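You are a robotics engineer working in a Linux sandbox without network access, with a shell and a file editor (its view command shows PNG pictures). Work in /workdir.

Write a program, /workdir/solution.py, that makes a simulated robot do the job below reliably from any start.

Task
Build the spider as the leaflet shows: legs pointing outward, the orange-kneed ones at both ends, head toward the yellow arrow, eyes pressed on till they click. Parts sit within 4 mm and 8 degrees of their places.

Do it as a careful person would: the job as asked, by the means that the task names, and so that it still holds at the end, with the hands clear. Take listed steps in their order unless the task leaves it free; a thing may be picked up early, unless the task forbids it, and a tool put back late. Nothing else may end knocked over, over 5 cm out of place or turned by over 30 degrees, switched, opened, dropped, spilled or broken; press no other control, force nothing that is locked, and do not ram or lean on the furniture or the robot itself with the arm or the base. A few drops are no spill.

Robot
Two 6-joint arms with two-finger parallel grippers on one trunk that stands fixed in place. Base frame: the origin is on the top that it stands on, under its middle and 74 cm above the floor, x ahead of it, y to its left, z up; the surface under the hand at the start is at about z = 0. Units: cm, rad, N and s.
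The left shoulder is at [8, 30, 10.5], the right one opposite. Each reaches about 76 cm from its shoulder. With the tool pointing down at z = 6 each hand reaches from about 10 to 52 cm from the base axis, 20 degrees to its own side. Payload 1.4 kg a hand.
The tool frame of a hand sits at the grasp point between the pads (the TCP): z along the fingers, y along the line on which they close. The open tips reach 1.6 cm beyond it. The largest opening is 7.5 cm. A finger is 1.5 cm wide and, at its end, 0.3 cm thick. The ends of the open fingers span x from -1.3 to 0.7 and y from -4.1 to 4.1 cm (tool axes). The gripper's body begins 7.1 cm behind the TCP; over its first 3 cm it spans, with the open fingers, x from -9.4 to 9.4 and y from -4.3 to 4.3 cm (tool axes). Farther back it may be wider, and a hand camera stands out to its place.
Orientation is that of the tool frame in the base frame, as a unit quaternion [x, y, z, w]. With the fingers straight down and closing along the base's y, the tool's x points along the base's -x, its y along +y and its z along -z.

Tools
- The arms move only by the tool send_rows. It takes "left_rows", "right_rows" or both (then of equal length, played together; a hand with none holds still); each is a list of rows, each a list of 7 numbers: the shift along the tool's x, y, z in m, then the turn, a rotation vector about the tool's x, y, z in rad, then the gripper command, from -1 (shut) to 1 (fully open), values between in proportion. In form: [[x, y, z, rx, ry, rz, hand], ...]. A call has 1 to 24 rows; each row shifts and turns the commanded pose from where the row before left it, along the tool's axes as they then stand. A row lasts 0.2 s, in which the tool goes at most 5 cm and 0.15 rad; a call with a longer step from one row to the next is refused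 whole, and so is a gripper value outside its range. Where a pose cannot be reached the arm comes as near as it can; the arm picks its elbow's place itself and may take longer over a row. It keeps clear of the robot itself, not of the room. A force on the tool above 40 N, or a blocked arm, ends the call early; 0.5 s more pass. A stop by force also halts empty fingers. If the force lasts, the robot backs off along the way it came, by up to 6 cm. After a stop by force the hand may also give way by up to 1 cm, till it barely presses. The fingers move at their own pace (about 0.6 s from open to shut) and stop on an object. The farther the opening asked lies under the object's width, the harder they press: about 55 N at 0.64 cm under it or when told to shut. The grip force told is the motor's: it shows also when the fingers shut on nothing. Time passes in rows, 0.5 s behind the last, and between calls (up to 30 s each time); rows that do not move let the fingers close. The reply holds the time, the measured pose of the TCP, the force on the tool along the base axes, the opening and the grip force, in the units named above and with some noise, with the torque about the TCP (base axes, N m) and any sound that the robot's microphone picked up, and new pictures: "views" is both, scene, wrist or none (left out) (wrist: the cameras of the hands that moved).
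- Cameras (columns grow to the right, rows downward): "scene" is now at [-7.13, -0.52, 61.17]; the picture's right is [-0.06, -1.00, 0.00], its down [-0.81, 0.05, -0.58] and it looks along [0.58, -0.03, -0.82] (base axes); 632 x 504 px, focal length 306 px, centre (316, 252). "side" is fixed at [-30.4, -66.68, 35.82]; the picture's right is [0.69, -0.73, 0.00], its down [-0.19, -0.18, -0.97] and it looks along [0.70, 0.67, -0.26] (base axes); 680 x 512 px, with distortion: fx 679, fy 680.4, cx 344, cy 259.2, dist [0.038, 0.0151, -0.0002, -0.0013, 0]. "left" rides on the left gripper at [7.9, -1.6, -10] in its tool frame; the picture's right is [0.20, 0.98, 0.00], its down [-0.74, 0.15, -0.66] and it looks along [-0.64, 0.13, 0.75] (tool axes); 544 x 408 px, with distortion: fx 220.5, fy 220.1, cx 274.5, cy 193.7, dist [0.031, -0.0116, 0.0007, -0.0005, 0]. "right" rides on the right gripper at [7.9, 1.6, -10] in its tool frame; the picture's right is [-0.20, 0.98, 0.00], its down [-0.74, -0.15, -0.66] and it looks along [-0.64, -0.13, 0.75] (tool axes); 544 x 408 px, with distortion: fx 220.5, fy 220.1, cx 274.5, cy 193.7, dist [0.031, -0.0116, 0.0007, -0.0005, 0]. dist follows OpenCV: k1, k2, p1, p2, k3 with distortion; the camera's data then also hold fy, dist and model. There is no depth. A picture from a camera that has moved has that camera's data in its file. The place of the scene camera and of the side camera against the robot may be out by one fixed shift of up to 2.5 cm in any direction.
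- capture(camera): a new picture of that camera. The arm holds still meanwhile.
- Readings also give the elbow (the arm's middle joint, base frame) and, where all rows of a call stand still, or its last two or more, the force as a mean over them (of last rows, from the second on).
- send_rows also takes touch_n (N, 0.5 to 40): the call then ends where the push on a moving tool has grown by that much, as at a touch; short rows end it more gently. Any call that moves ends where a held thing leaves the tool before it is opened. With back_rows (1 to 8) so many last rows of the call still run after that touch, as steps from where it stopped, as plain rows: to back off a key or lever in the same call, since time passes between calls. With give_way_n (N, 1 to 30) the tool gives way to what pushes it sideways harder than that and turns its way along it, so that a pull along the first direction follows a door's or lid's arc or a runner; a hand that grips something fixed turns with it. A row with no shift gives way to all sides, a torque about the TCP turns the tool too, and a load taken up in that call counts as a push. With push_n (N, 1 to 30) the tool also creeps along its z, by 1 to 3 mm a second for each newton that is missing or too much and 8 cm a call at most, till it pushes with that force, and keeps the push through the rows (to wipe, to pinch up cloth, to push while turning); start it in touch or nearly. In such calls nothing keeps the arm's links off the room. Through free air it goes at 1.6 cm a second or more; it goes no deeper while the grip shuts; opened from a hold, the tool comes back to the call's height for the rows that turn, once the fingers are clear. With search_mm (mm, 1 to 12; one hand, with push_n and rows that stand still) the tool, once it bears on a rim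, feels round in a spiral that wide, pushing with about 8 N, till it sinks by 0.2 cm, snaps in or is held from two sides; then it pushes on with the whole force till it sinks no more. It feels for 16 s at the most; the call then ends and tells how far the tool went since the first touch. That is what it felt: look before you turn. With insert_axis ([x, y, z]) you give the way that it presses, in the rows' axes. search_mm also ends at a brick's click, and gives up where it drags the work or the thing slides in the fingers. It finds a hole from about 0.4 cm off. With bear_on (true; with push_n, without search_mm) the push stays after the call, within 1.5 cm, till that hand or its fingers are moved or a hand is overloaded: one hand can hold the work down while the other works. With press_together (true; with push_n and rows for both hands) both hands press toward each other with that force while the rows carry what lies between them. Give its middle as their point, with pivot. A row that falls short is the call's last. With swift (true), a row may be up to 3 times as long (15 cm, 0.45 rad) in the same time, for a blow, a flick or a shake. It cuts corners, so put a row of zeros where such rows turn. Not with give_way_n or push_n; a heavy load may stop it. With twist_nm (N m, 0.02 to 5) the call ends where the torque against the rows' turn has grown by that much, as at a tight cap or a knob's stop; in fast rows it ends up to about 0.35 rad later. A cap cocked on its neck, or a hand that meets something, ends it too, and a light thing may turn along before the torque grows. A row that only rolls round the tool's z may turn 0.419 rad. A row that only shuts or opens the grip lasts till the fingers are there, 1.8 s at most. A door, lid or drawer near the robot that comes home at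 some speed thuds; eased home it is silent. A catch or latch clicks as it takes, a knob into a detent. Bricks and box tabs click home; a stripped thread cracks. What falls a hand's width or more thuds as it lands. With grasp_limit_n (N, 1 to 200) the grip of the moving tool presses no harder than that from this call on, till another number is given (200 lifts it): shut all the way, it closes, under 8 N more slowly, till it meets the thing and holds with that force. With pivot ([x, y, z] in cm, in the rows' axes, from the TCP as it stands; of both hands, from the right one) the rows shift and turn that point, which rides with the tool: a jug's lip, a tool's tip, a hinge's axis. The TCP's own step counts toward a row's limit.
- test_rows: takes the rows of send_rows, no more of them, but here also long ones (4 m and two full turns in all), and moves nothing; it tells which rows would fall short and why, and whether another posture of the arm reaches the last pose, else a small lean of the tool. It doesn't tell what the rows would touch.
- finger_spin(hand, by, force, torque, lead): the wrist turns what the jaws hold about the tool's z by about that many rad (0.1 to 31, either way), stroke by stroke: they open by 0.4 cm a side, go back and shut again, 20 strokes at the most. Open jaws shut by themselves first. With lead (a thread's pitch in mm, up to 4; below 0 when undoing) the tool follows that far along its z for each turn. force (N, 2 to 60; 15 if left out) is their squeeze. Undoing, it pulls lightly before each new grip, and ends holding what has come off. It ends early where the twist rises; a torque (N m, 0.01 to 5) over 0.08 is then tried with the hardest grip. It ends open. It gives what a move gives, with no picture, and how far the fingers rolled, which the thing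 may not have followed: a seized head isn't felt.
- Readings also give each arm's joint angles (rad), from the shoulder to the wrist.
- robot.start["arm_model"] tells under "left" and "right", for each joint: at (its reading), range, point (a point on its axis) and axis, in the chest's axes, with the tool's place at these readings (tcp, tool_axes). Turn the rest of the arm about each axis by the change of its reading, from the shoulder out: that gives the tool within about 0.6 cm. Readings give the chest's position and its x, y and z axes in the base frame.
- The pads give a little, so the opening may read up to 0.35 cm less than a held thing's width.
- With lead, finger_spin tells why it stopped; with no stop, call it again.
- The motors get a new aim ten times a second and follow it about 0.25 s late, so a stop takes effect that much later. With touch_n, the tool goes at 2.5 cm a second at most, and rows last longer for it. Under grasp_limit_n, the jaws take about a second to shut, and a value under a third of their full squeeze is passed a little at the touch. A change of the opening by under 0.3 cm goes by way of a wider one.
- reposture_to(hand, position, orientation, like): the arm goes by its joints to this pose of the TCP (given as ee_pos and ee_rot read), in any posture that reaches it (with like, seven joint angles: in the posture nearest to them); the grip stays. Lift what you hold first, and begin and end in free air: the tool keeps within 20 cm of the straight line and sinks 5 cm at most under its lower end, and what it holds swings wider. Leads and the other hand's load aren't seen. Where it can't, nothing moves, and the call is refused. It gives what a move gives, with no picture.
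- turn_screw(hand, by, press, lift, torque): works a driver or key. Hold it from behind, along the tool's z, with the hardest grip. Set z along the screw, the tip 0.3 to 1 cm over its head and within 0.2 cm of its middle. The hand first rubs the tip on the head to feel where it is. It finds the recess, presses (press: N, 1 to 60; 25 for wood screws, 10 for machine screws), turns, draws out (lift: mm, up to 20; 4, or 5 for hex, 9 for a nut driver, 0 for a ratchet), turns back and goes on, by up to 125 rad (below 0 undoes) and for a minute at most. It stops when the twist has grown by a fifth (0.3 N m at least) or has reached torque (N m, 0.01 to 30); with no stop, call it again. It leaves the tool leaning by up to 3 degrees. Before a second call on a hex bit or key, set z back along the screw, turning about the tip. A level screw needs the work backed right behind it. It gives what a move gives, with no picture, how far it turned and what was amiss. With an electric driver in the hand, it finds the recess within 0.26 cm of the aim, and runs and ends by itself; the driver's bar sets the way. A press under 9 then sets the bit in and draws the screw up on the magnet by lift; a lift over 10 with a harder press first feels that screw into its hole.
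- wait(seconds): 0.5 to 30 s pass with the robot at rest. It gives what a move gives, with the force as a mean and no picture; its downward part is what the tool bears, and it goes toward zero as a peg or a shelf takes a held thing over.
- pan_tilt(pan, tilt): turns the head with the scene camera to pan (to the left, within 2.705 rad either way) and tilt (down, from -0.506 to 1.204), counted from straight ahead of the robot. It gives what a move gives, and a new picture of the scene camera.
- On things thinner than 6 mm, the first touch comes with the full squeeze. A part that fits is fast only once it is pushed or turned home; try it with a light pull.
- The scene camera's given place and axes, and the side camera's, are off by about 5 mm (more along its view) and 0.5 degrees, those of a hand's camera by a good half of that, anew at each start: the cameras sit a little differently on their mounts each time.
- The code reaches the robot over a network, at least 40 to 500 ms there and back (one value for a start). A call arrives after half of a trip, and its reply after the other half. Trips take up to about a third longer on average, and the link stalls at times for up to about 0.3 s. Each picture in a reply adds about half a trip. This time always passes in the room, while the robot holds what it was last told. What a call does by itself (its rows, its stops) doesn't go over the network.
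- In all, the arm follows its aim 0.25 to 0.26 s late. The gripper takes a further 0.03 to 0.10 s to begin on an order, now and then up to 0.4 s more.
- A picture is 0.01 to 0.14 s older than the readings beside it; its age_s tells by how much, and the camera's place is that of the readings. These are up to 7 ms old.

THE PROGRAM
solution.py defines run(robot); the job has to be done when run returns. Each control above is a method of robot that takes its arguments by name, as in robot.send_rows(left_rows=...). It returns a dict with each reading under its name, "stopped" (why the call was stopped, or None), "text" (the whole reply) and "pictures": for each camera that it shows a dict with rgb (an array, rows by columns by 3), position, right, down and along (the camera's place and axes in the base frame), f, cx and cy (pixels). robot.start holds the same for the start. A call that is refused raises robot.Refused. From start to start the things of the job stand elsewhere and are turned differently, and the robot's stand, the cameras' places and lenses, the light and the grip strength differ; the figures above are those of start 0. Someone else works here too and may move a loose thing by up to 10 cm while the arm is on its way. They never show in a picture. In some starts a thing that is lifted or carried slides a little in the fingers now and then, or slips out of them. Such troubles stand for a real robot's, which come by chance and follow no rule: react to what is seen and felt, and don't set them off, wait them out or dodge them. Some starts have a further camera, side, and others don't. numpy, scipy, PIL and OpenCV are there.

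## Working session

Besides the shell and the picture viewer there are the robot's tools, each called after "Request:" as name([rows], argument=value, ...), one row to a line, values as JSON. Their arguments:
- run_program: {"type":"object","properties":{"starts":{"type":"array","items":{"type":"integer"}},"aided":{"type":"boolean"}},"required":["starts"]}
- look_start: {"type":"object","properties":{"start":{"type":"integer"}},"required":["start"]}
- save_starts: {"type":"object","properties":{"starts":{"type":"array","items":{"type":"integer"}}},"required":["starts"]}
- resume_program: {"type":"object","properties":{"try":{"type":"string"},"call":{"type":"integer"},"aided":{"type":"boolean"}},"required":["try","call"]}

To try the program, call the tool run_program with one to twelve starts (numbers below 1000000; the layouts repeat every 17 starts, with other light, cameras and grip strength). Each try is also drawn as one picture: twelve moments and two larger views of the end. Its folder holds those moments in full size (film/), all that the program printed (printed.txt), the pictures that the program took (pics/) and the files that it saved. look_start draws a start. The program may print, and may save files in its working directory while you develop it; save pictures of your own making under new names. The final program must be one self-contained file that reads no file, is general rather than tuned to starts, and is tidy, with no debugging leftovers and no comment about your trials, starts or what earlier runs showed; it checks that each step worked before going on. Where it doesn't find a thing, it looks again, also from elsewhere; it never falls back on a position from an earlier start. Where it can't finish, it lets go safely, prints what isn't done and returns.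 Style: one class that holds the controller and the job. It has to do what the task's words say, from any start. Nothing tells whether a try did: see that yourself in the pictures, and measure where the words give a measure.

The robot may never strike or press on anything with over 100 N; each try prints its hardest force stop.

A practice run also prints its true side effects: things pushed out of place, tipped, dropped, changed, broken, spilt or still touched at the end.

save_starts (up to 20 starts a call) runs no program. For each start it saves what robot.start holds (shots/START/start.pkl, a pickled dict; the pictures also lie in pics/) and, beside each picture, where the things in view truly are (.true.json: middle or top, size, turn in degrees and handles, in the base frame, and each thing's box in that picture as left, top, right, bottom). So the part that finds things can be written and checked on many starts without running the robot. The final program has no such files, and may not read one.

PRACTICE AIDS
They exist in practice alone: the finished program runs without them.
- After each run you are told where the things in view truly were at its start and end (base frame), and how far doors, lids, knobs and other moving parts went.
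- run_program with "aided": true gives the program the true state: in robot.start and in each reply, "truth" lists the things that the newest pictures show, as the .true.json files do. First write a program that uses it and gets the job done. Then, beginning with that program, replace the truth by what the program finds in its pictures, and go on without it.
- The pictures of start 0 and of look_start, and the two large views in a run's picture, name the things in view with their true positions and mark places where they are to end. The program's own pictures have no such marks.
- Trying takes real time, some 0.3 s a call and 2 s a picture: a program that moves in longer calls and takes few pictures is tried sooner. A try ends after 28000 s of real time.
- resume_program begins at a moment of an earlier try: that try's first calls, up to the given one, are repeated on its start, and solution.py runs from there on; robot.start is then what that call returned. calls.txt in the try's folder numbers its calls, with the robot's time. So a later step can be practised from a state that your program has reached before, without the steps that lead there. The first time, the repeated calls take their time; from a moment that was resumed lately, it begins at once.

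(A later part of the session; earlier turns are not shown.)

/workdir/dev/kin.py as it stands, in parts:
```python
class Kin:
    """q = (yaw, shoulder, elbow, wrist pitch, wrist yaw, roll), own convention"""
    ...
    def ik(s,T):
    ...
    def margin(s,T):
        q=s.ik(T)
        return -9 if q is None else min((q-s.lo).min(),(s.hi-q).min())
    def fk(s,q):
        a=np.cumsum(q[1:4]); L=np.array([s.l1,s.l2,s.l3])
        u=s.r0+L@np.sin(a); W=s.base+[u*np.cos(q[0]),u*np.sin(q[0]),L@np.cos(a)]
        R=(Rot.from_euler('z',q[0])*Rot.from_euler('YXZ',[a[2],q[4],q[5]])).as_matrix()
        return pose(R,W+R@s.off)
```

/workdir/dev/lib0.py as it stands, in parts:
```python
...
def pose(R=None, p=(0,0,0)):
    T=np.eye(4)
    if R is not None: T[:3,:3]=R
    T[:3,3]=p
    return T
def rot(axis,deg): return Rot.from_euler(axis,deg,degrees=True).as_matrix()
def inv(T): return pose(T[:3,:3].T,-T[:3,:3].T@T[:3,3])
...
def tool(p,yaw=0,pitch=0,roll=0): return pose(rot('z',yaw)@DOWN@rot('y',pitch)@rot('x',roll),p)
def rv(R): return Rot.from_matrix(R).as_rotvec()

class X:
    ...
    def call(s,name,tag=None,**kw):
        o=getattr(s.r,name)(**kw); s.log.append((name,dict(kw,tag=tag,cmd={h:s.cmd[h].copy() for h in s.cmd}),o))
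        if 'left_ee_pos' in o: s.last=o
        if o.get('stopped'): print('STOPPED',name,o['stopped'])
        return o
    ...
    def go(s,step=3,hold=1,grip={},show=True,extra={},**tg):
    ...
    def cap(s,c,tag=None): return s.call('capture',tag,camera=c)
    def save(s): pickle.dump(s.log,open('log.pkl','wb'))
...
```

View /workdir/tmp/a.png

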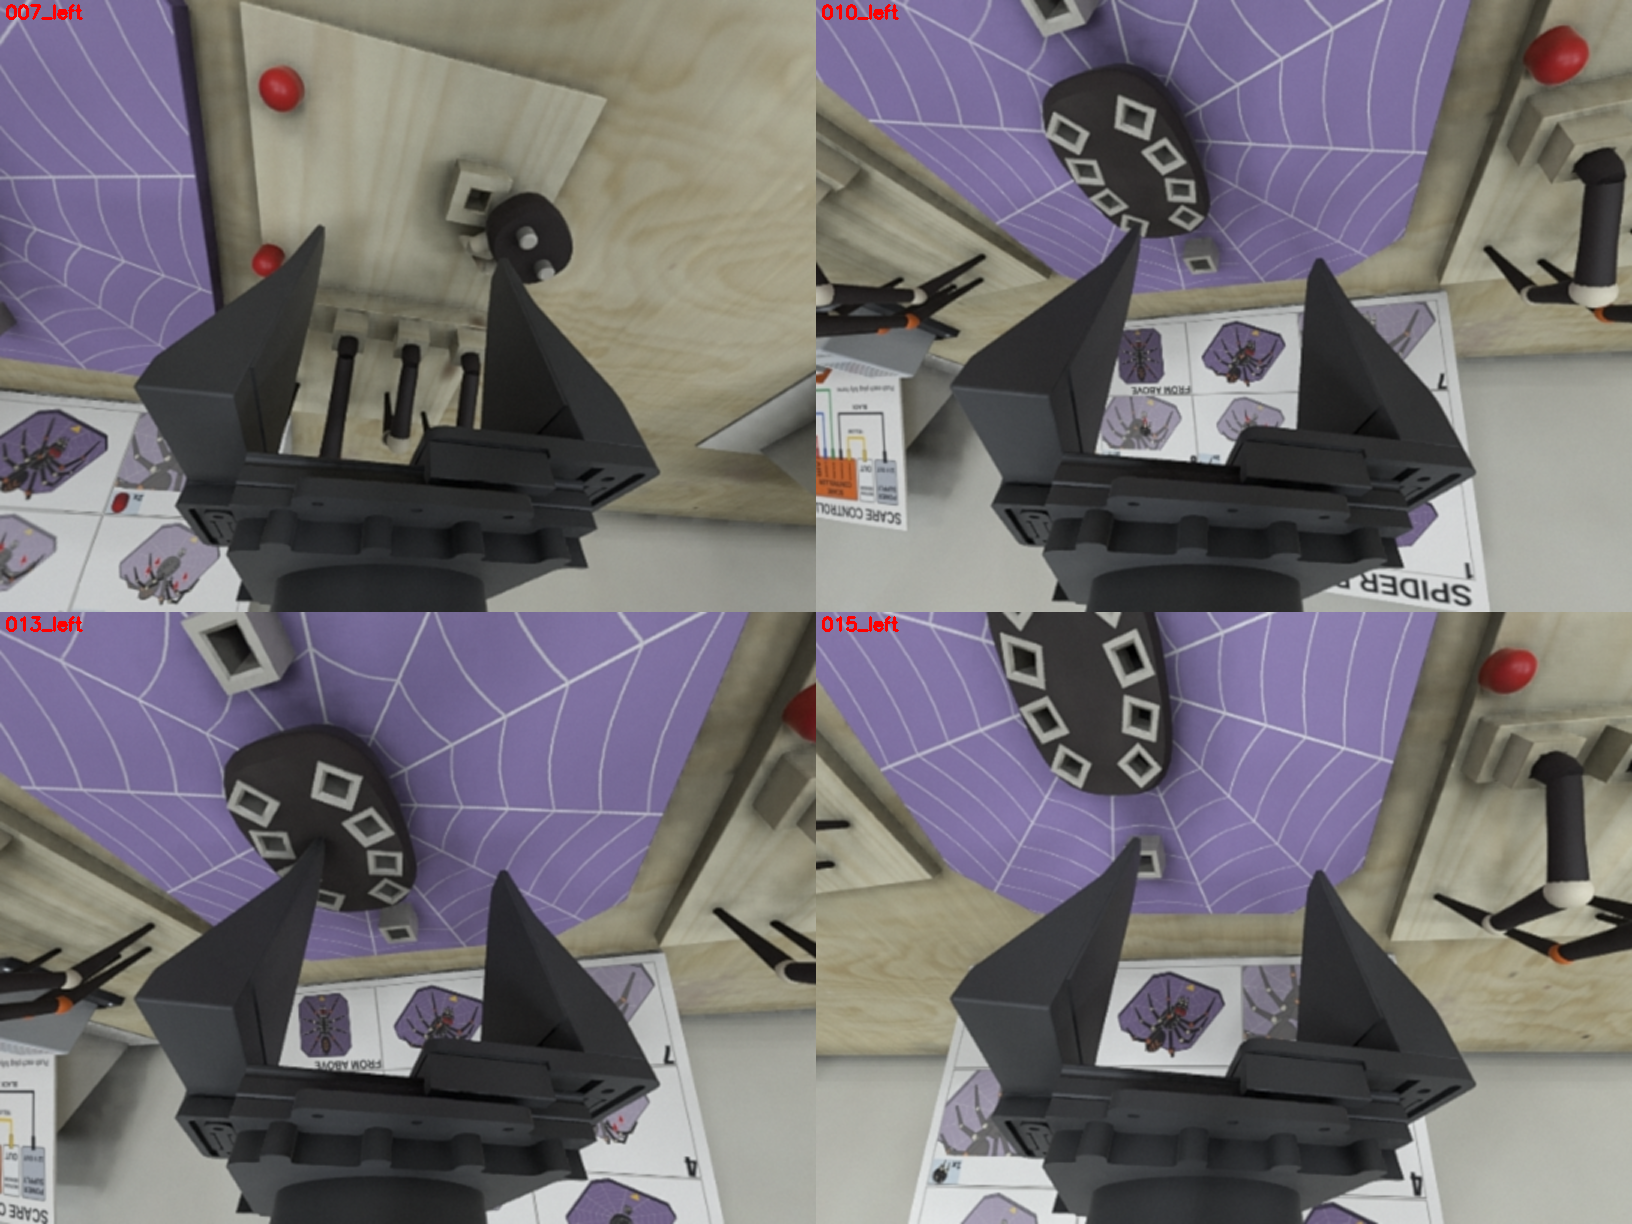

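```bash
cd /workdir; cat > dev/x2.py <<'E'

def camT(p): 
    R=np.array([p['right'],p['down'],p['along']]).T
    return pose(Rot.from_matrix(R).as_matrix(),p['position'])
class X2(X):
    def __init__(s,robot):
        X.__init__(s,robot); st=robot.start
        s.k={h:Kin(st['arm_model'][h],st['chest position']) for h in s.cmd}
        s.mount={h:inv(s.T(h))@camT(st['pictures'][h]) for h in s.cmd}
    def sync(s,h,T):
        s.cmd[h]=T.copy()
        o=s.call('reposture_to',hand=h,position=list(map(float,T[:3,3])),orientation=list(map(float,Rot.from_matrix(T[:3,:3]).as_quat())))
        s.show(h); return o
    def show(s,h):
        B=s.cmd[h];o=s.last;T=s.T(h); print('t%.1f'%o['time'],h,'cmd',B[:3,3],'err',T[:3,3]-B[:3,3],np.degrees(rv(T[:3,:3]@B[:3,:3].T)),'F',o[h+'_ft_force'],'op',o[h+'_opening'],'dq',np.degrees(s.k[h].ik(T)-s.k[h].ik(B)))
    def goj(s,h,T,show=True,**extra):
        k=s.k[h]; a=k.ik(s.cmd[h]); b=k.ik(T); assert k.margin(T)>0,k.margin(T)
        n=1
        while 1:
            P=[k.fk(a+(b-a)*i/n) for i in range(n+1)]; D=[inv(P[i])@P[i+1] for i in range(n)]
            if all(np.linalg.norm(d[:3,3])<4 and np.linalg.norm(rv(d[:3,:3]))<.14 for d in D): break
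            n+=1
        R=[[*map(float,d[:3,3]/100),*map(float,rv(d[:3,:3])),s.grip[h]] for d in D]+[[0]*6+[s.grip[h]]]
        s.cmd[h]=T.copy()
        for i in range(0,len(R),24): o=s.call('send_rows',**{h+'_rows':R[i:i+24]},**extra)
        for key in o:
            if 'reach' in key: print(key,o[key])
        if show: s.show(h)
def run(robot):
    x=X2(robot)
    try: main(x)
    finally: x.save()
E
cat > dev/e2.py <<'E'
def main(x):
    rng=np.random.default_rng(1)
    x.go(left=tool([39.7,29.6,14]),right=tool([39.7,-29.6,14]))
    x.go(left=tool([36,30,24],0,-25),right=tool([36,-30,24],0,-25))
    print(x.r.test_rows(left_rows=[[0,0,0,0,0,0,1]])['text'])
    print(x.r.test_rows(left_rows=[[0,0,-1,0,0,0,1]])['text'])
    for h,sg in(('left',1),('right',-1)):
        park=tool([33,30*sg,24],0,-25)
        x.sync(h,park)
        if h=='left':
            for y,z,p in((6,24,55),(-4,24,55),(5,17,40),(-4,17,40)):
                T=tool([48,y,z],-15,-p)
                if x.k[h].margin(T)>0: x.goj(h,T); x.cap(h,'leaflet')
        n=0
        while n<26:
            p=np.array([rng.uniform(22,44),sg*rng.uniform(-6,22),rng.uniform(14,24)])
            T=tool(p,sg*rng.uniform(-150,70),rng.uniform(-35,25),rng.uniform(-30,30))
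            if x.k[h].margin(T)<.08: continue
            C=T@x.mount[h]; c=inv(C)@[35,0,3,1]
            if c[2]<5 or abs(c[0]/c[2])>.9 or not -.7<c[1]/c[2]<-.1: continue
            x.goj(h,T); x.cap(h,'board'); n+=1
        x.goj(h,park)
E
cat dev/base.py dev/kin.py dev/x2.py > dev/lib0.py; cat dev/lib0.py dev/e2.py > solution.py
```

```text
(no output)
```

Request:
run_program(starts=[0], aided=true)

```text
start 0: the program ran to its end; ended at 203 s after 122 calls; force stops 0; side effects: none; picture: runs/003_start0/film.png
truly, at the start (base frame, cm): web board middle [34.7, 1.5, 2.6], turned -93.0 degrees; long spider leg middle [37.9, -27.8, 6.1], turned 5.0 degrees; long spider leg middle [37.6, -23.7, 6.1], turned 5.0 degrees; short spider leg middle [37.0, -32.1, 5.5], turned 5.0 degrees; short spider leg middle [35.9, -19.6, 5.5], turned 5.0 degrees; short spider leg middle [44.5, 21.9, 5.5], turned 0.0 degrees; short spider leg middle [44.4, 30.3, 5.5], turned 0.0 degrees; long spider leg middle [45.8, 26.1, 6.1], turned 0.0 degrees; long spider leg middle [45.7, 34.5, 6.1], turned 0.0 degrees; spider abdomen middle [23.8, -36.6, 3.6], turned -96.0 degrees; spider head middle [30.1, 33.9, 3.8], turned 47.0 degrees; spider eye middle [25.9, 21.4, 2.2], turned -53.0 degrees; spider eye middle [35.8, 20.2, 2.2], turned 4.0 degrees; parts stand middle [39.2, 28.2, 2.4], turned -90.0 degrees; parts stand middle [31.2, -26.3, 2.4], turned -85.0 degrees; yellow plug middle [34.9, -46.0, 0.7], turned 176.0 degrees
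truly, at the end (base frame, cm): web board middle [34.7, 1.5, 2.6], turned -93.0 degrees; long spider leg middle [37.9, -27.8, 6.1], turned 5.0 degrees; long spider leg middle [37.6, -23.7, 6.1], turned 5.0 degrees; short spider leg middle [37.0, -32.1, 5.5], turned 5.0 degrees; short spider leg middle [35.9, -19.6, 5.5], turned 5.0 degrees; short spider leg middle [44.5, 21.9, 5.5], turned 0.0 degrees; short spider leg middle [44.4, 30.3, 5.5], turned 0.0 degrees; long spider leg middle [45.8, 26.1, 6.1], turned 0.0 degrees; long spider leg middle [45.7, 34.5, 6.1], turned 0.0 degrees; spider abdomen middle [23.8, -36.6, 3.6], turned -96.0 degrees; spider head middle [30.1, 33.9, 3.8], turned 47.0 degrees; spider eye middle [25.9, 21.4, 2.2], turned -53.0 degrees; spider eye middle [35.8, 20.2, 2.2], turned 4.0 degrees; parts stand middle [31.2, -26.3, 2.4], turned -85.0 degrees; parts stand middle [39.2, 28.2, 2.4], turned -90.0 degrees; yellow plug middle [34.9, -46.0, 0.7], turned 176.0 degrees
 -0.05] [-0.06  0.52  0.29] F [0.4, 1.2, 1.0] op 7.51 dq [ 0.02 -0.01 -0.01  0.19 -0.51 -0.18]
t150.9 right cmd [ 25.23 -16.46  16.21] err [-0.11  0.06 -0.06] [-0.02  0.04 -0.13] F [-0.1, 0.5, 1.0] op 7.51 dq [ 0.33 -0.    0.12  0.05  0.15  0.45]
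t154.4 right cmd [27.53 -1.34 14.12] err [ 0.06 -0.07  0.07] [ 0.22  0.15 -0.11] F [-0.1, -1.0, -1.0] op 7.51 dq [-0.25 -0.18  0.02 -0.07 -0.23 -0.18]
t158.8 right cmd [ 30.83 -17.06  18.05] err [-0.05 -0.04  0.07] [-0.08  0.16 -0.39] F [0.8, 1.9, 2.4] op 7.51 dq [ 0.08  0.11 -0.31  0.4   0.24  0.4 ]
t161.7 right cmd [34.59 -6.75 14.09] err [-0.09  0.01  0.09] [0.06 0.09 0.  ] F [0.8, -0.6, -0.1] op 7.51 dq [ 0.04 -0.14 -0.02  0.17 -0.07  0.08]
t164.3 right cmd [ 31.74 -10.73  23.08] err [ 0.02  0.17 -0.18] [ 0.35  0.56 -0.32] F [-0.3, -0.6, -1.4] op 7.51 dq [-0.12  0.36 -0.06 -0.12 -0.54  0.38]
t167.5 right cmd [31.45 -0.54 14.15] err [-0.07  0.    0.13] [-0.23  0.07  0.25] F [4.8, 3.0, 3.2] op 7.51 dq [ 0.11  0.11 -0.54  0.7   0.05 -0.2 ]
t170.7 right cmd [30.25 -1.68 20.83] err [ 0.06 -0.2   0.15] [ 0.5   0.12 -0.11] F [-0.4, -2.0, -1.9] op 7.51 dq [-0.45 -0.54  0.35 -0.16 -0.48 -0.2 ]
t173.2 right cmd [ 28.2  -20.87  16.  ] err [-0.01 -0.13 -0.02] [-0.26  0.5  -0.01] F [1.9, 2.3, 2.5] op 7.51 dq [-0.26  0.42 -0.39  0.6  -0.01 -0.28]
t175.8 right cmd [ 31.58 -21.45  15.48] err [-0.14  0.09 -0.06] [0.08 0.49 0.46] F [2.2, 1.3, 0.6] op 7.51 dq [ 0.1   0.21 -0.11  0.39 -0.32 -0.27]
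t178.5 right cmd [33.97 -0.65 17.74] err [ 0.12 -0.13  0.22] [-0.24 -0.18 -0.65] F [-2.4, -2.1, -1.8] op 7.51 dq [-0.12 -0.17 -0.35  0.23  0.47  0.47]
t181.5 right cmd [24.9  -5.78 16.98] err [ 0.21 -0.04  0.01] [-0.08  0.58 -0.39] F [0.8, 2.1, -0.1] op 7.51 dq [-0.68  0.51 -0.65  0.48 -0.57  0.  ]
t186.8 right cmd [30.31 -1.73 16.38] err [0.07 0.05 0.11] [ 0.01 -0.26  0.2 ] F [-0.4, 0.6, -0.8] op 7.51 dq [ 0.05  0.09 -0.39  0.11  0.15 -0.16]
t193.7 right cmd [ 34.6  -17.67  20.77] err [-0.06 -0.02 -0.01] [-0.31  0.16 -0.19] F [-0.1, 0.9, 0.8] op 7.51 dq [ 0.21  0.03 -0.11  0.19  0.36  0.32]
t197.3 right cmd [ 31.36 -15.56  23.96] err [-0.04 -0.14 -0.2 ] [-0.11  0.39  0.05] F [-0.1, 0.0, -1.0] op 7.51 dq [-0.3  -0.09  0.42 -0.02 -0.3  -0.23]
t199.8 right cmd [ 43.8  -15.07  22.44] err [-0.08  0.09  0.11] [ 0.01 -0.26 -0.41] F [-0.5, 0.0, 0.0] op 7.51 dq [ 0.28 -0.35  0.29 -0.34  0.4   0.58]
t203.0 right cmd [ 33. -30.  24.] err [ 0.27  0.11 -0.04] [ 0.12 -0.18  0.5 ] F [-1.9, -0.6, -2.3] op 7.51 dq [ 0.11  0.34 -0.13 -0.39 -0.28 -0.3 ]
```

```bash
cd /workdir; d=$(ls -d runs/* | tail -1); head -20 $d/printed.txt | cut -c1-250; ls $d/pics/*.png | head -10
```

```text
t1.3 left cmd [39.7 29.6 14. ] err [ 0.02 -0.01 -0.37] [-0.11  0.69 -0.11] F [-0.3, 0.4, -1.2] op 7.51 q [0.01 0.45 0.   1.23 1.47 1.57 0.01]
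t1.3 right cmd [ 39.7 -29.6  14. ] err [-0.02  0.01 -0.34] [0.23 0.34 0.11] F [0.0, 0.1, -0.8] op 7.51 q [0.01 0.44 0.   1.24 1.47 1.57 0.01]
t3.1 left cmd [36. 30. 24.] err [ 0.17 -0.12  0.12] [-0.22  0.18 -0.05] F [0.7, 0.1, 0.8] op 7.51 q [ 0.   -0.03  0.    1.39  1.34  1.57  0.  ]
t3.1 right cmd [ 36. -30.  24.] err [ 0.02 -0.16  0.04] [0.22 0.18 0.05] F [2.9, 0.8, 3.9] op 7.51 q [-0.01 -0.03  0.    1.4   1.34  1.57 -0.01]
every row is in reach
left hand would fall short: row 1 (row 1: joint 4 at its end (1 is at the shoulder); short by 95.2 cm and 0.0 rad; no clear posture reaches the last pose from here)
t4.7 left cmd [33. 30. 24.] err [ 0.17 -0.02  0.09] [-0.14  0.04  0.09] F [2.4, 0.2, 2.6] op 7.51 dq [ 0.04  0.48 -0.64  0.2   0.1  -0.1 ]
t7.5 left cmd [48.  6. 24.] err [-0.08  0.19  0.22] [ 0.03  0.31 -0.17] F [0.7, 0.0, 0.2] op 7.51 dq [ 0.27 -0.08 -0.61  0.93  0.45  0.15]
t9.4 left cmd [48. -4. 24.] err [0.01 0.1  0.1 ] [-0.2   0.09 -0.28] F [-2.7, 1.7, -2.7] op 7.51 dq [ 0.22 -0.27  0.19 -0.07  0.52  0.17]
t11.4 left cmd [48.  5. 17.] err [ 0.36 -0.07 -0.08] [-0.09 -0.22  0.06] F [2.4, -1.8, 0.3] op 7.51 dq [ 0.17  0.59 -0.53 -0.32  0.03  0.11]
t13.4 left cmd [48. -4. 17.] err [-0.02  0.13  0.42] [-0.34  0.03 -0.54] F [-2.3, 3.4, -2.5] op 7.51 dq [ 0.26 -0.38 -0.26  0.3   0.69  0.5 ]
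t16.4 left cmd [29.25 16.08 17.03] err [ 0.11 -0.19  0.08] [ 0.01 -0.05 -0.06] F [0.9, -1.5, 0.9] op 7.51 dq [-0.27  0.4  -0.45  0.01 -0.13 -0.16]
t19.7 left cmd [33.35 -2.76 20.23] err [0.13 0.31 0.09] [-0.06 -0.4   0.19] F [-2.2, 1.6, -1.3] op 7.51 dq [ 0.37 -0.58  0.62 -0.33 -0.13  0.25]
t23.7 left cmd [24.41 -0.31 16.84] err [ 0.25 -0.06 -0.14] [-0.24  0.19  0.38] F [3.2, -3.3, 3.2] op 7.51 dq [ 0.41  0.25  0.02 -0.37  0.29 -0.04]
t26.5 left cmd [37.17  8.01 14.77] err [-0.18 -0.03 -0.16] [ 0.08  0.43 -0.29] F [0.5, -1.9, 0.9] op 7.51 dq [-0.12 -0.01  0.26  0.08  0.29  0.08]
t29.8 left cmd [26.13  4.99 16.32] err [ 0.12  0.03 -0.07] [ 0.25  0.04 -0.19] F [1.0, -0.5, 1.1] op 7.51 dq [ 0.22  0.31 -0.18  0.04  0.08  0.43]
t32.8 left cmd [22.75 -0.77 20.75] err [ 0.09  0.17 -0.05] [-0.11 -0.08  0.44] F [-0.7, 0.8, -0.5] op 7.51 dq [ 0.27 -0.41  0.55 -0.31 -0.09 -0.14]
t35.4 left cmd [24.6   4.09 14.94] err [0.04 0.13 0.03] [-0.2   0.31 -0.3 ] F [-0.3, 1.8, -0.9] op 7.51 dq [ 0.34 -0.36  0.31 -0.25  0.41  0.67]
t38.1 left cmd [31.45 13.19 15.56] err [ 0.04 -0.12  0.02] [0.33 0.09 0.23] F [0.1, -1.2, 0.9] op 7.51 dq [-0.33  0.55 -0.51  0.32 -0.5  -0.32]
t42.3 left cmd [35.9  11.26 14.32] err [0.   0.04 0.03] [ 0.26 -0.5  -0.03] F [-2.6, 0.3, -0.8] op 7.51 dq [-0.09 -0.35  0.22 -0.28 -0.39  0.  ]
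runs/003_start0/pics/000_left.png
runs/003_start0/pics/000_right.png
runs/003_start0/pics/000_scene.png
runs/003_start0/pics/000_side.png
runs/003_start0/pics/008_left.png
runs/003_start0/pics/010_left.png
runs/003_start0/pics/012_left.png
runs/003_start0/pics/015_left.png
runs/003_start0/pics/017_left.png
runs/003_start0/pics/020_left.png
```

```bash
cd /workdir; python3 - <<'E'
import cv2,numpy as np
ims=[cv2.imread(f'runs/003_start0/pics/{n}_left.png')[::-1,::-1] for n in('008','010','012','015')]
ims=[cv2.resize(i[60:],None,fx=1.7,fy=1.7,interpolation=cv2.INTER_CUBIC) for i in ims]
cv2.imwrite('tmp/a.png',np.vstack([np.hstack(ims[:2]),np.hstack(ims[2:])]))
E
```

```text
(no output)
```

View /workdir/tmp/a.png

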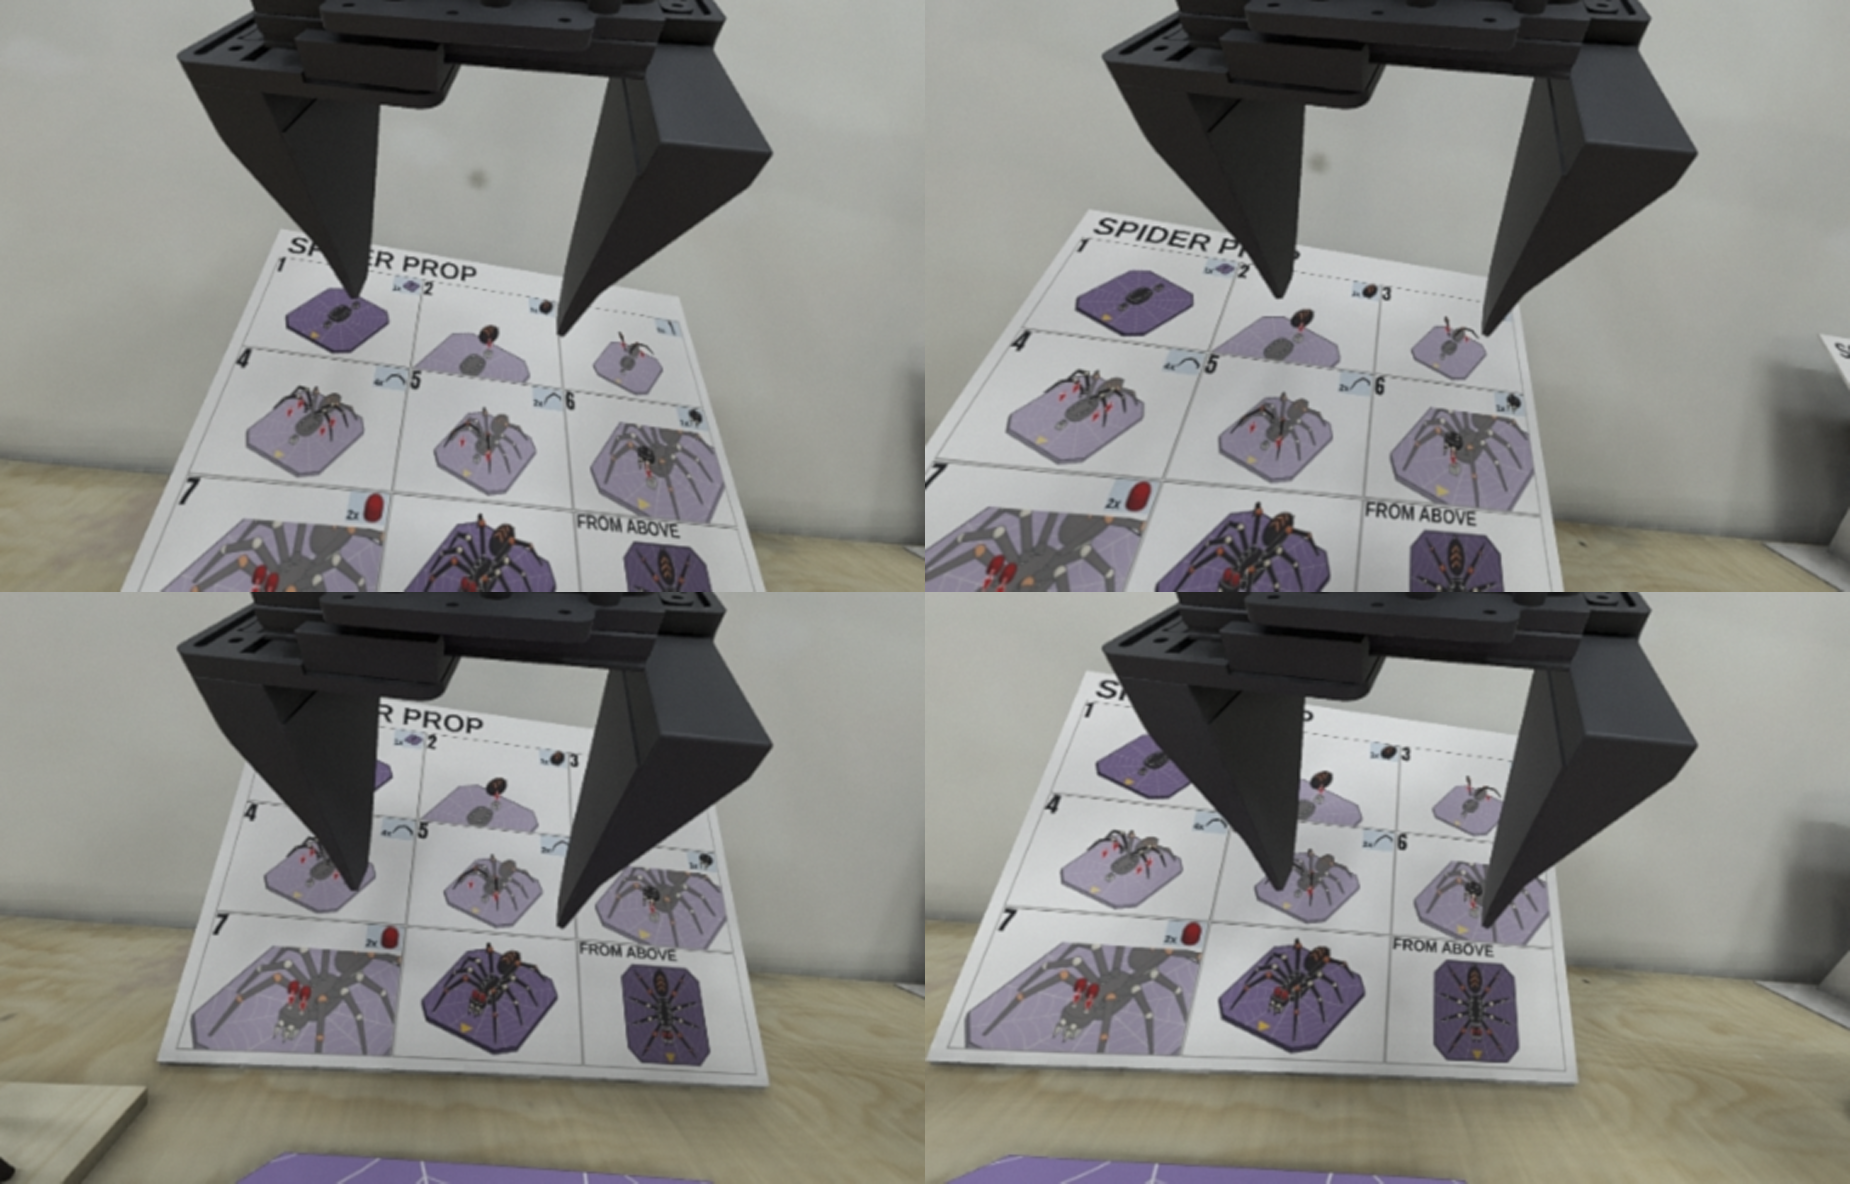

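```bash
cd /workdir/dev; cat > vis0.py <<'E'
from lib0 import *
import cv2
def proj(p,C,X):
    x=(X-C[:3,3])@C[:3,:3]; z=np.maximum(x[...,2],1e-3); a=x[...,0]/z; b=x[...,1]/z
    if 'dist' in p:
        k1,k2,p1,p2,k3=p['dist']; r=np.minimum(a*a+b*b,3.5); g=1+r*(k1+r*(k2+r*k3))
        a,b=a*g+2*p1*a*b+p2*(r+2*a*a),b*g+p1*(r+2*b*b)+2*p2*a*b
    return np.stack([p['f']*a+p['cx'],p.get('fy',p['f'])*b+p['cy']],-1)
def ortho(p,C,B,z,ext=18,res=20):
    g=np.arange(-ext*res,ext*res+1)/res; X=np.stack([*np.meshgrid(g,-g),np.full((len(g),)*2,z)],-1)@B[:3,:3].T+B[:3,3]
    uv=proj(p,C,X).astype('f4'); return cv2.remap(p['rgb'],uv[...,0],uv[...,1],cv2.INTER_CUBIC)
def views(path,tag=None):
    L=pickle.load(open(path+'/log.pkl','rb')); out=[]
    for n,kw,o in L:
        if 'left_ee_pos' in o: last=o
        if n=='capture' and (tag is None or kw['tag']==tag): out.append(dict(cam=kw['camera'],p=o['pictures'][kw['camera']],rd=last,cmd=kw['cmd'],truth=o.get('truth'),tag=kw['tag']))
    return L[0][2],out
def save(f,im): cv2.imwrite('/workdir/tmp/'+f,np.ascontiguousarray(im[...,::-1]) if im.ndim==3 else im)
def grid(ims,c):
    ims=list(ims)
    while len(ims)%c: ims.append(ims[0]*0)
    return np.vstack([np.hstack(ims[i:i+c]) for i in range(0,len(ims),c)])
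E
python3 - <<'E'
from vis0 import *
st,V=views('../runs/003_start0','board')
B=pose(rot('z',-93),[34.7,1.5,0])
p=st['pictures']['scene']
ims=[ortho(p,camT(p),B,1.6,res=16)]+[ortho(v['p'],camT(v['p']),B,1.6,res=16) for v in [V[i] for i in(1,2,5,30,38)]]
save('a.png',grid(ims,3))
E
```

```text
(no output)
```

View /workdir/tmp/a.png

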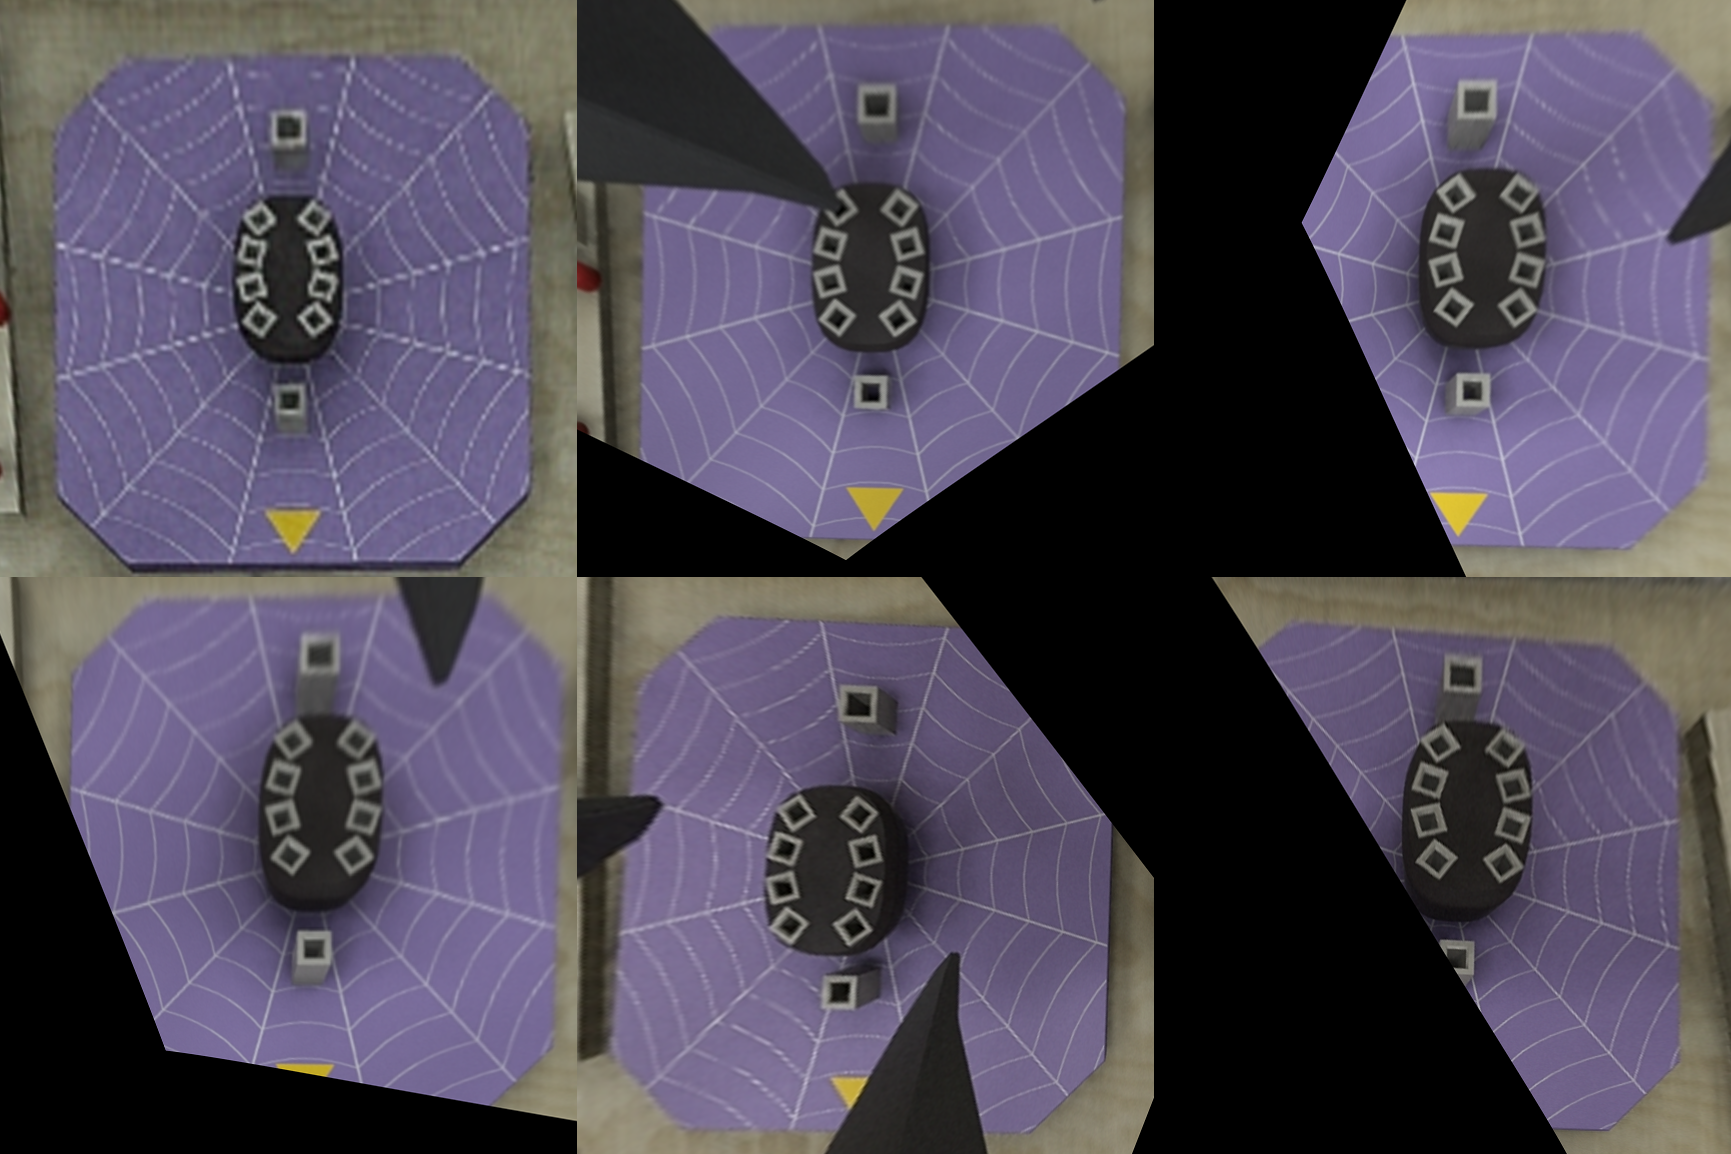

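```bash
cd /workdir/dev; cat > b1.py <<'E'
from vis0 import *
from scipy.optimize import least_squares
from scipy import ndimage as ndi
st,V=views('../runs/003_start0','board')
B=pose(rot('z',-93),[34.7,1.5,0]); Z=1.2
def dpose(x): return pose(Rot.from_rotvec(x[3:6]).as_matrix(),x[:3])
def purple(rgb):
    f=rgb.astype('f4')+5; return (f[...,2]-f[...,1])/(f[...,2]+f[...,1])
def samp(im,uv): return ndi.map_coordinates(im,[uv[...,1],uv[...,0]],order=1,cval=np.nan)
def ridge_fit(v,C,P,Tn,rng):
    p=v['p']; uv=proj(p,C,P); t=proj(p,C,P+Tn*.05)-uv; t/=np.linalg.norm(t,axis=1)[:,None]; n=np.c_[-t[:,1],t[:,0]]
    s=np.arange(-rng,rng+.1,.5); g=uv[:,None]+s[None,:,None]*n[:,None]
    r=np.mean([samp(v['r'],g+k*t[:,None]) for k in(-2,-1,0,1,2)],0); ok=np.isfinite(r).all(1); r=np.nan_to_num(r)
    i=np.clip((r*np.exp(-.5*(s/rng)**2)).argmax(1),1,len(s)-2); j=np.arange(len(i))
    for _ in range(2): i=np.clip(i+(r[j,i+1]>r[j,i]).astype(int)-(r[j,i-1]>r[j,i]),1,len(s)-2)
    a,b,c=r[j,i-1],r[j,i],r[j,i+1]; d=s[i]+.5*np.clip(.5*(a-c)/np.minimum(a-2*b+c,-1e-6),-1,1)
    q=uv+d[:,None]*n
    ok&=(b>.02)&(samp(v['pu'],q+3*n)>.08)&(samp(v['pu'],q-3*n)>.08)
    return ok,q,n
def solve(v,C,P,q,n,sc):
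    f=lambda x:np.r_[((proj(v['p'],C@dpose(x),P)-q)*n).sum(1),x[:3]/1.,x[3:]/.1]
    r=least_squares(f,np.zeros(6),loss='cauchy',f_scale=sc); return C@dpose(r.x),r.fun[:-6]
def spokes():
    P=[];Tn=[]
    for k in range(12):
        a=np.radians(15+30*k); d=np.array([np.cos(a),np.sin(a),0])
        for r in np.arange(4,17,.25): P.append(d*r+[0,0,Z]);Tn.append(d)
    return np.array(P),np.array(Tn)
for v in V:
    g=np.log(v['p']['rgb'][...,1].astype('f4')+10); v['r']=cv2.GaussianBlur(g,(0,0),.8)-cv2.GaussianBlur(g,(0,0),2.5); v['pu']=cv2.GaussianBlur(purple(v['p']['rgb']),(0,0),1)
    v['C']=inv(B)@camT(v['p'])
if __name__=='__main__':
  P,Tn=spokes(); O=[]
  for v in V:
    for rng in(25,15,8,4,3):
        ok,q,n=ridge_fit(v,v['C'],P,Tn,rng); v['C'],res=solve(v,v['C'],P[ok],q[ok],n[ok],rng/8)
    print(ok.sum(),'%.2f'%np.median(abs(res)),end='; ')
  pickle.dump([v['C'] for v in V],open('C0.pkl','wb'))
  ims=[]
  for i in(1,2,30):
    v=V[i]
    th,r=np.meshgrid(np.radians(np.arange(0,360,.2)),np.arange(3,19,.04)); uv=proj(v['p'],v['C'],np.stack([r*np.cos(th),r*np.sin(th),r*0+Z],-1)).astype('f4')
    ims.append(cv2.remap(v['p']['rgb'],uv[...,0],uv[...,1],cv2.INTER_CUBIC))
  save('a.png',np.vstack(ims[::2]))
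E
python3 b1.py
```

```text
448 0.06; 378 0.04; 357 0.04; 273 0.05; 448 0.04; 470 0.05; 434 0.05; 379 0.05; 332 0.04; 351 0.04; 475 0.05; 389 0.05; 436 0.04; 346 0.04; 341 0.05; 385 0.05; 299 0.04; 394 0.06; 482 0.05; 375 0.05; 507 0.05; 433 0.04; 498 0.05; 453 0.06; 375 0.05; 430 0.05; 463 0.05; 287 0.04; 452 0.05; 313 0.04; 460 0.05; 466 0.05; 507 0.05; 477 0.04; 424 0.04; 472 0.05; 416 0.05; 412 0.05; 264 0.04; 466 0.07; 356 0.06; 505 0.05; 397 0.04; 406 0.04; 429 0.07; 322 0.05; 270 0.04; 421 0.05; 395 0.04; 471 0.05; 318 0.04; 370 0.04; 
```

View /workdir/tmp/a.png

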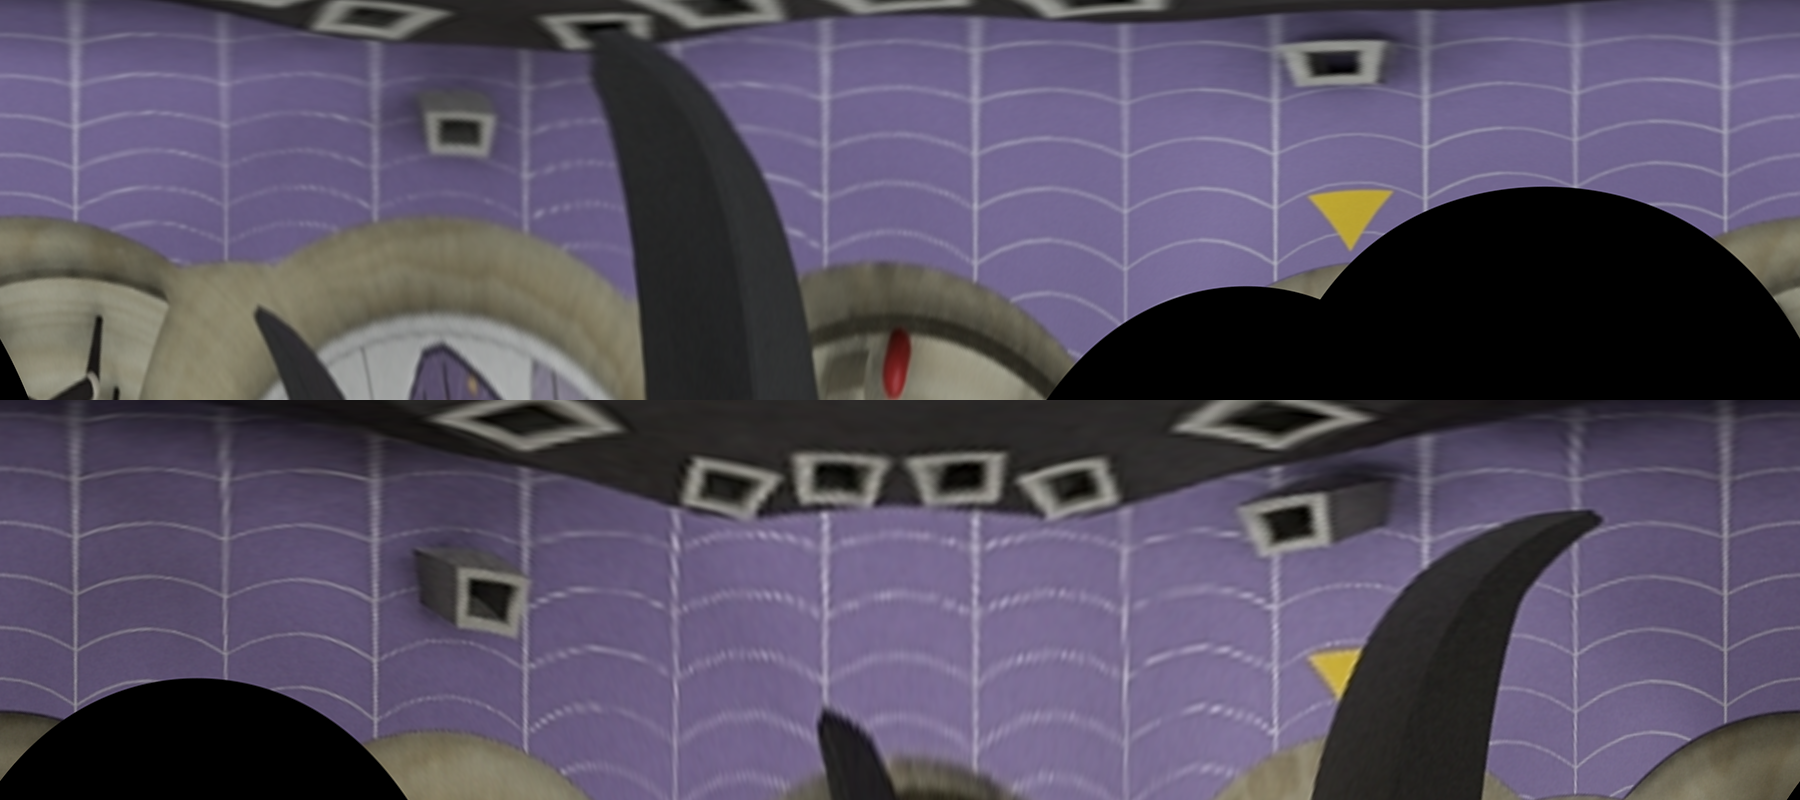

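```bash
cd /workdir/dev; cat > b2.py <<'E'
from b1 import *
for v,C in zip(V,pickle.load(open('C0.pkl','rb'))): v['C']=C
def outline(c=4.5):
    K=np.array([[15,-16+c],[15,16-c],[15-c,16],[-15+c,16],[-15,16-c],[-15,-16+c],[-15+c,-16],[15-c,-16]]);P=[];N=[]
    for i in range(0,8,2):
        a,b=K[i],K[(i+1)%8]; d=(b-a)/np.linalg.norm(b-a)
        for t in np.linspace(.1,.9,25): P.append([*(a+t*(b-a)),Z]);N.append([d[1],-d[0],0])
    return np.array(P),np.array(N)
def edge_fit(v,C,P,N,rng):
    p=v['p'];uv=proj(p,C,P); t=proj(p,C,P+np.cross([0,0,1],N)*.05)-uv; t/=np.linalg.norm(t,axis=1)[:,None]; n=np.c_[-t[:,1],t[:,0]]
    n*=np.sign(((proj(p,C,P+N*.05)-uv)*n).sum(1))[:,None]
    s=np.arange(-rng,rng+.1,.5); r=samp(v['pu'],uv[:,None]+s[None,:,None]*n[:,None]); ok=np.isfinite(r).all(1); r=np.nan_to_num(r)
    g=-np.gradient(r,axis=1); i=g.argmax(1); q=uv+s[i][:,None]*n
    ok&=(samp(v['pu'],q-3*n)>.1)&(samp(v['pu'],q+3*n)<-.04)&(((C[:3,3]-P)*N).sum(1)<0)
    return ok,q,n
if __name__=='__main__':
  P,Tn=spokes();P2,N2=outline(); acc=[]
  for v in V:
    for rng in(25,15,8,4,3):
        ok,q,n=ridge_fit(v,v['C'],P,Tn,3); o2,q2,n2=edge_fit(v,v['C'],P2,N2,rng); v['C'],res=solve(v,v['C'],np.r_[P[ok],P2[o2]],np.r_[q[ok],q2[o2]],np.r_[n[ok],n2[o2]],rng/4)
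    th,r=np.meshgrid(np.radians(np.arange(15,375,.5)),np.arange(3,19,.02)); uv=proj(v['p'],v['C'],np.stack([r*np.cos(th),r*np.sin(th),r*0+Z],-1))
    a=samp(v['r'],uv); a[samp(cv2.GaussianBlur(v['pu'],(0,0),3),uv)<.1]=np.nan; acc.append(a.astype('f4'))
  pickle.dump([v['C'] for v in V],open('C1.pkl','wb'))
  m=np.nanmedian(acc,0); m=np.nan_to_num(np.nanmean(m.reshape(-1,12,60),1))
  from scipy.signal import find_peaks
  for c in(6,12,18,24,30,36,42,48,54):
    pk,_=find_peaks(ndi.gaussian_filter1d(m[:,c],2),height=.02,distance=50); print(c/60,3+pk*.02)
E
python3 -W ignore b2.py
```

```text
0.1 [3.62]
0.2 [3.54]
0.3 [3.48]
0.4 [3.44]
0.5 [3.4]
0.6 [3.5]
0.7 [3.5]
0.8 [3.56]
0.9 [3.6]
```

```bash
cd /workdir/dev; python3 -W ignore - <<'E'
from b1 import *
from scipy.signal import find_peaks
for v,C in zip(V,pickle.load(open('C1.pkl','rb'))): v['C']=C
print(np.percentile(V[1]['pu'],[5,20,50,70,90]),np.percentile(V[30]['pu'],[5,20,50,70,90]))
for v in V[:6]+V[30:34]:
    th,r=np.meshgrid(np.radians(np.arange(15,375,.5)),np.arange(3,19,.02)); uv=proj(v['p'],v['C'],np.stack([r*np.cos(th),r*np.sin(th),r*0+Z],-1))
    a=samp(v['r'],uv); a[samp(cv2.GaussianBlur(v['pu'],(0,0),3),uv)<.1]=np.nan
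    m=np.nan_to_num(np.nanmedian(a.reshape(-1,12,60),1))
    pk,_=find_peaks(ndi.gaussian_filter1d(m[:,30],2),height=.02,distance=50); print(3+pk*.02, v['C'][:3,3]-(inv(B)@camT(v['p']))[:3,3])
E
```

```text
[-0.1  -0.07  0.    0.02  0.16] [-0.12 -0.09 -0.03  0.01  0.15]
[ 3.5   5.58  7.72 10.   16.9 ] [-1.21  0.82 -0.77]
[ 3.68  6.12 14.08] [4.95 3.67 1.7 ]
[ 3.3   5.3   7.54  9.78 16.8 ] [-1.79  2.31 -0.41]
[ 3.56  5.68  7.78 17.22 18.44] [-1.8   0.62  0.28]
[ 3.38  5.54  7.58 13.48 17.04 18.64] [0.07 1.58 1.41]
[3.38 5.52 7.62 9.6 ] [-0.84  1.5   1.23]
[ 3.5   5.6   7.7  15.04 17.38] [ 0.86  0.1  -1.48]
[ 3.54  5.68  7.82 10.2  17.36] [ 0.87  1.42 -1.27]
[ 3.42  5.5   7.66 16.6 ] [ 2.16  1.45 -1.28]
[ 3.52  5.7   7.86 10.38 17.62] [ 1.34  0.9  -1.36]
```

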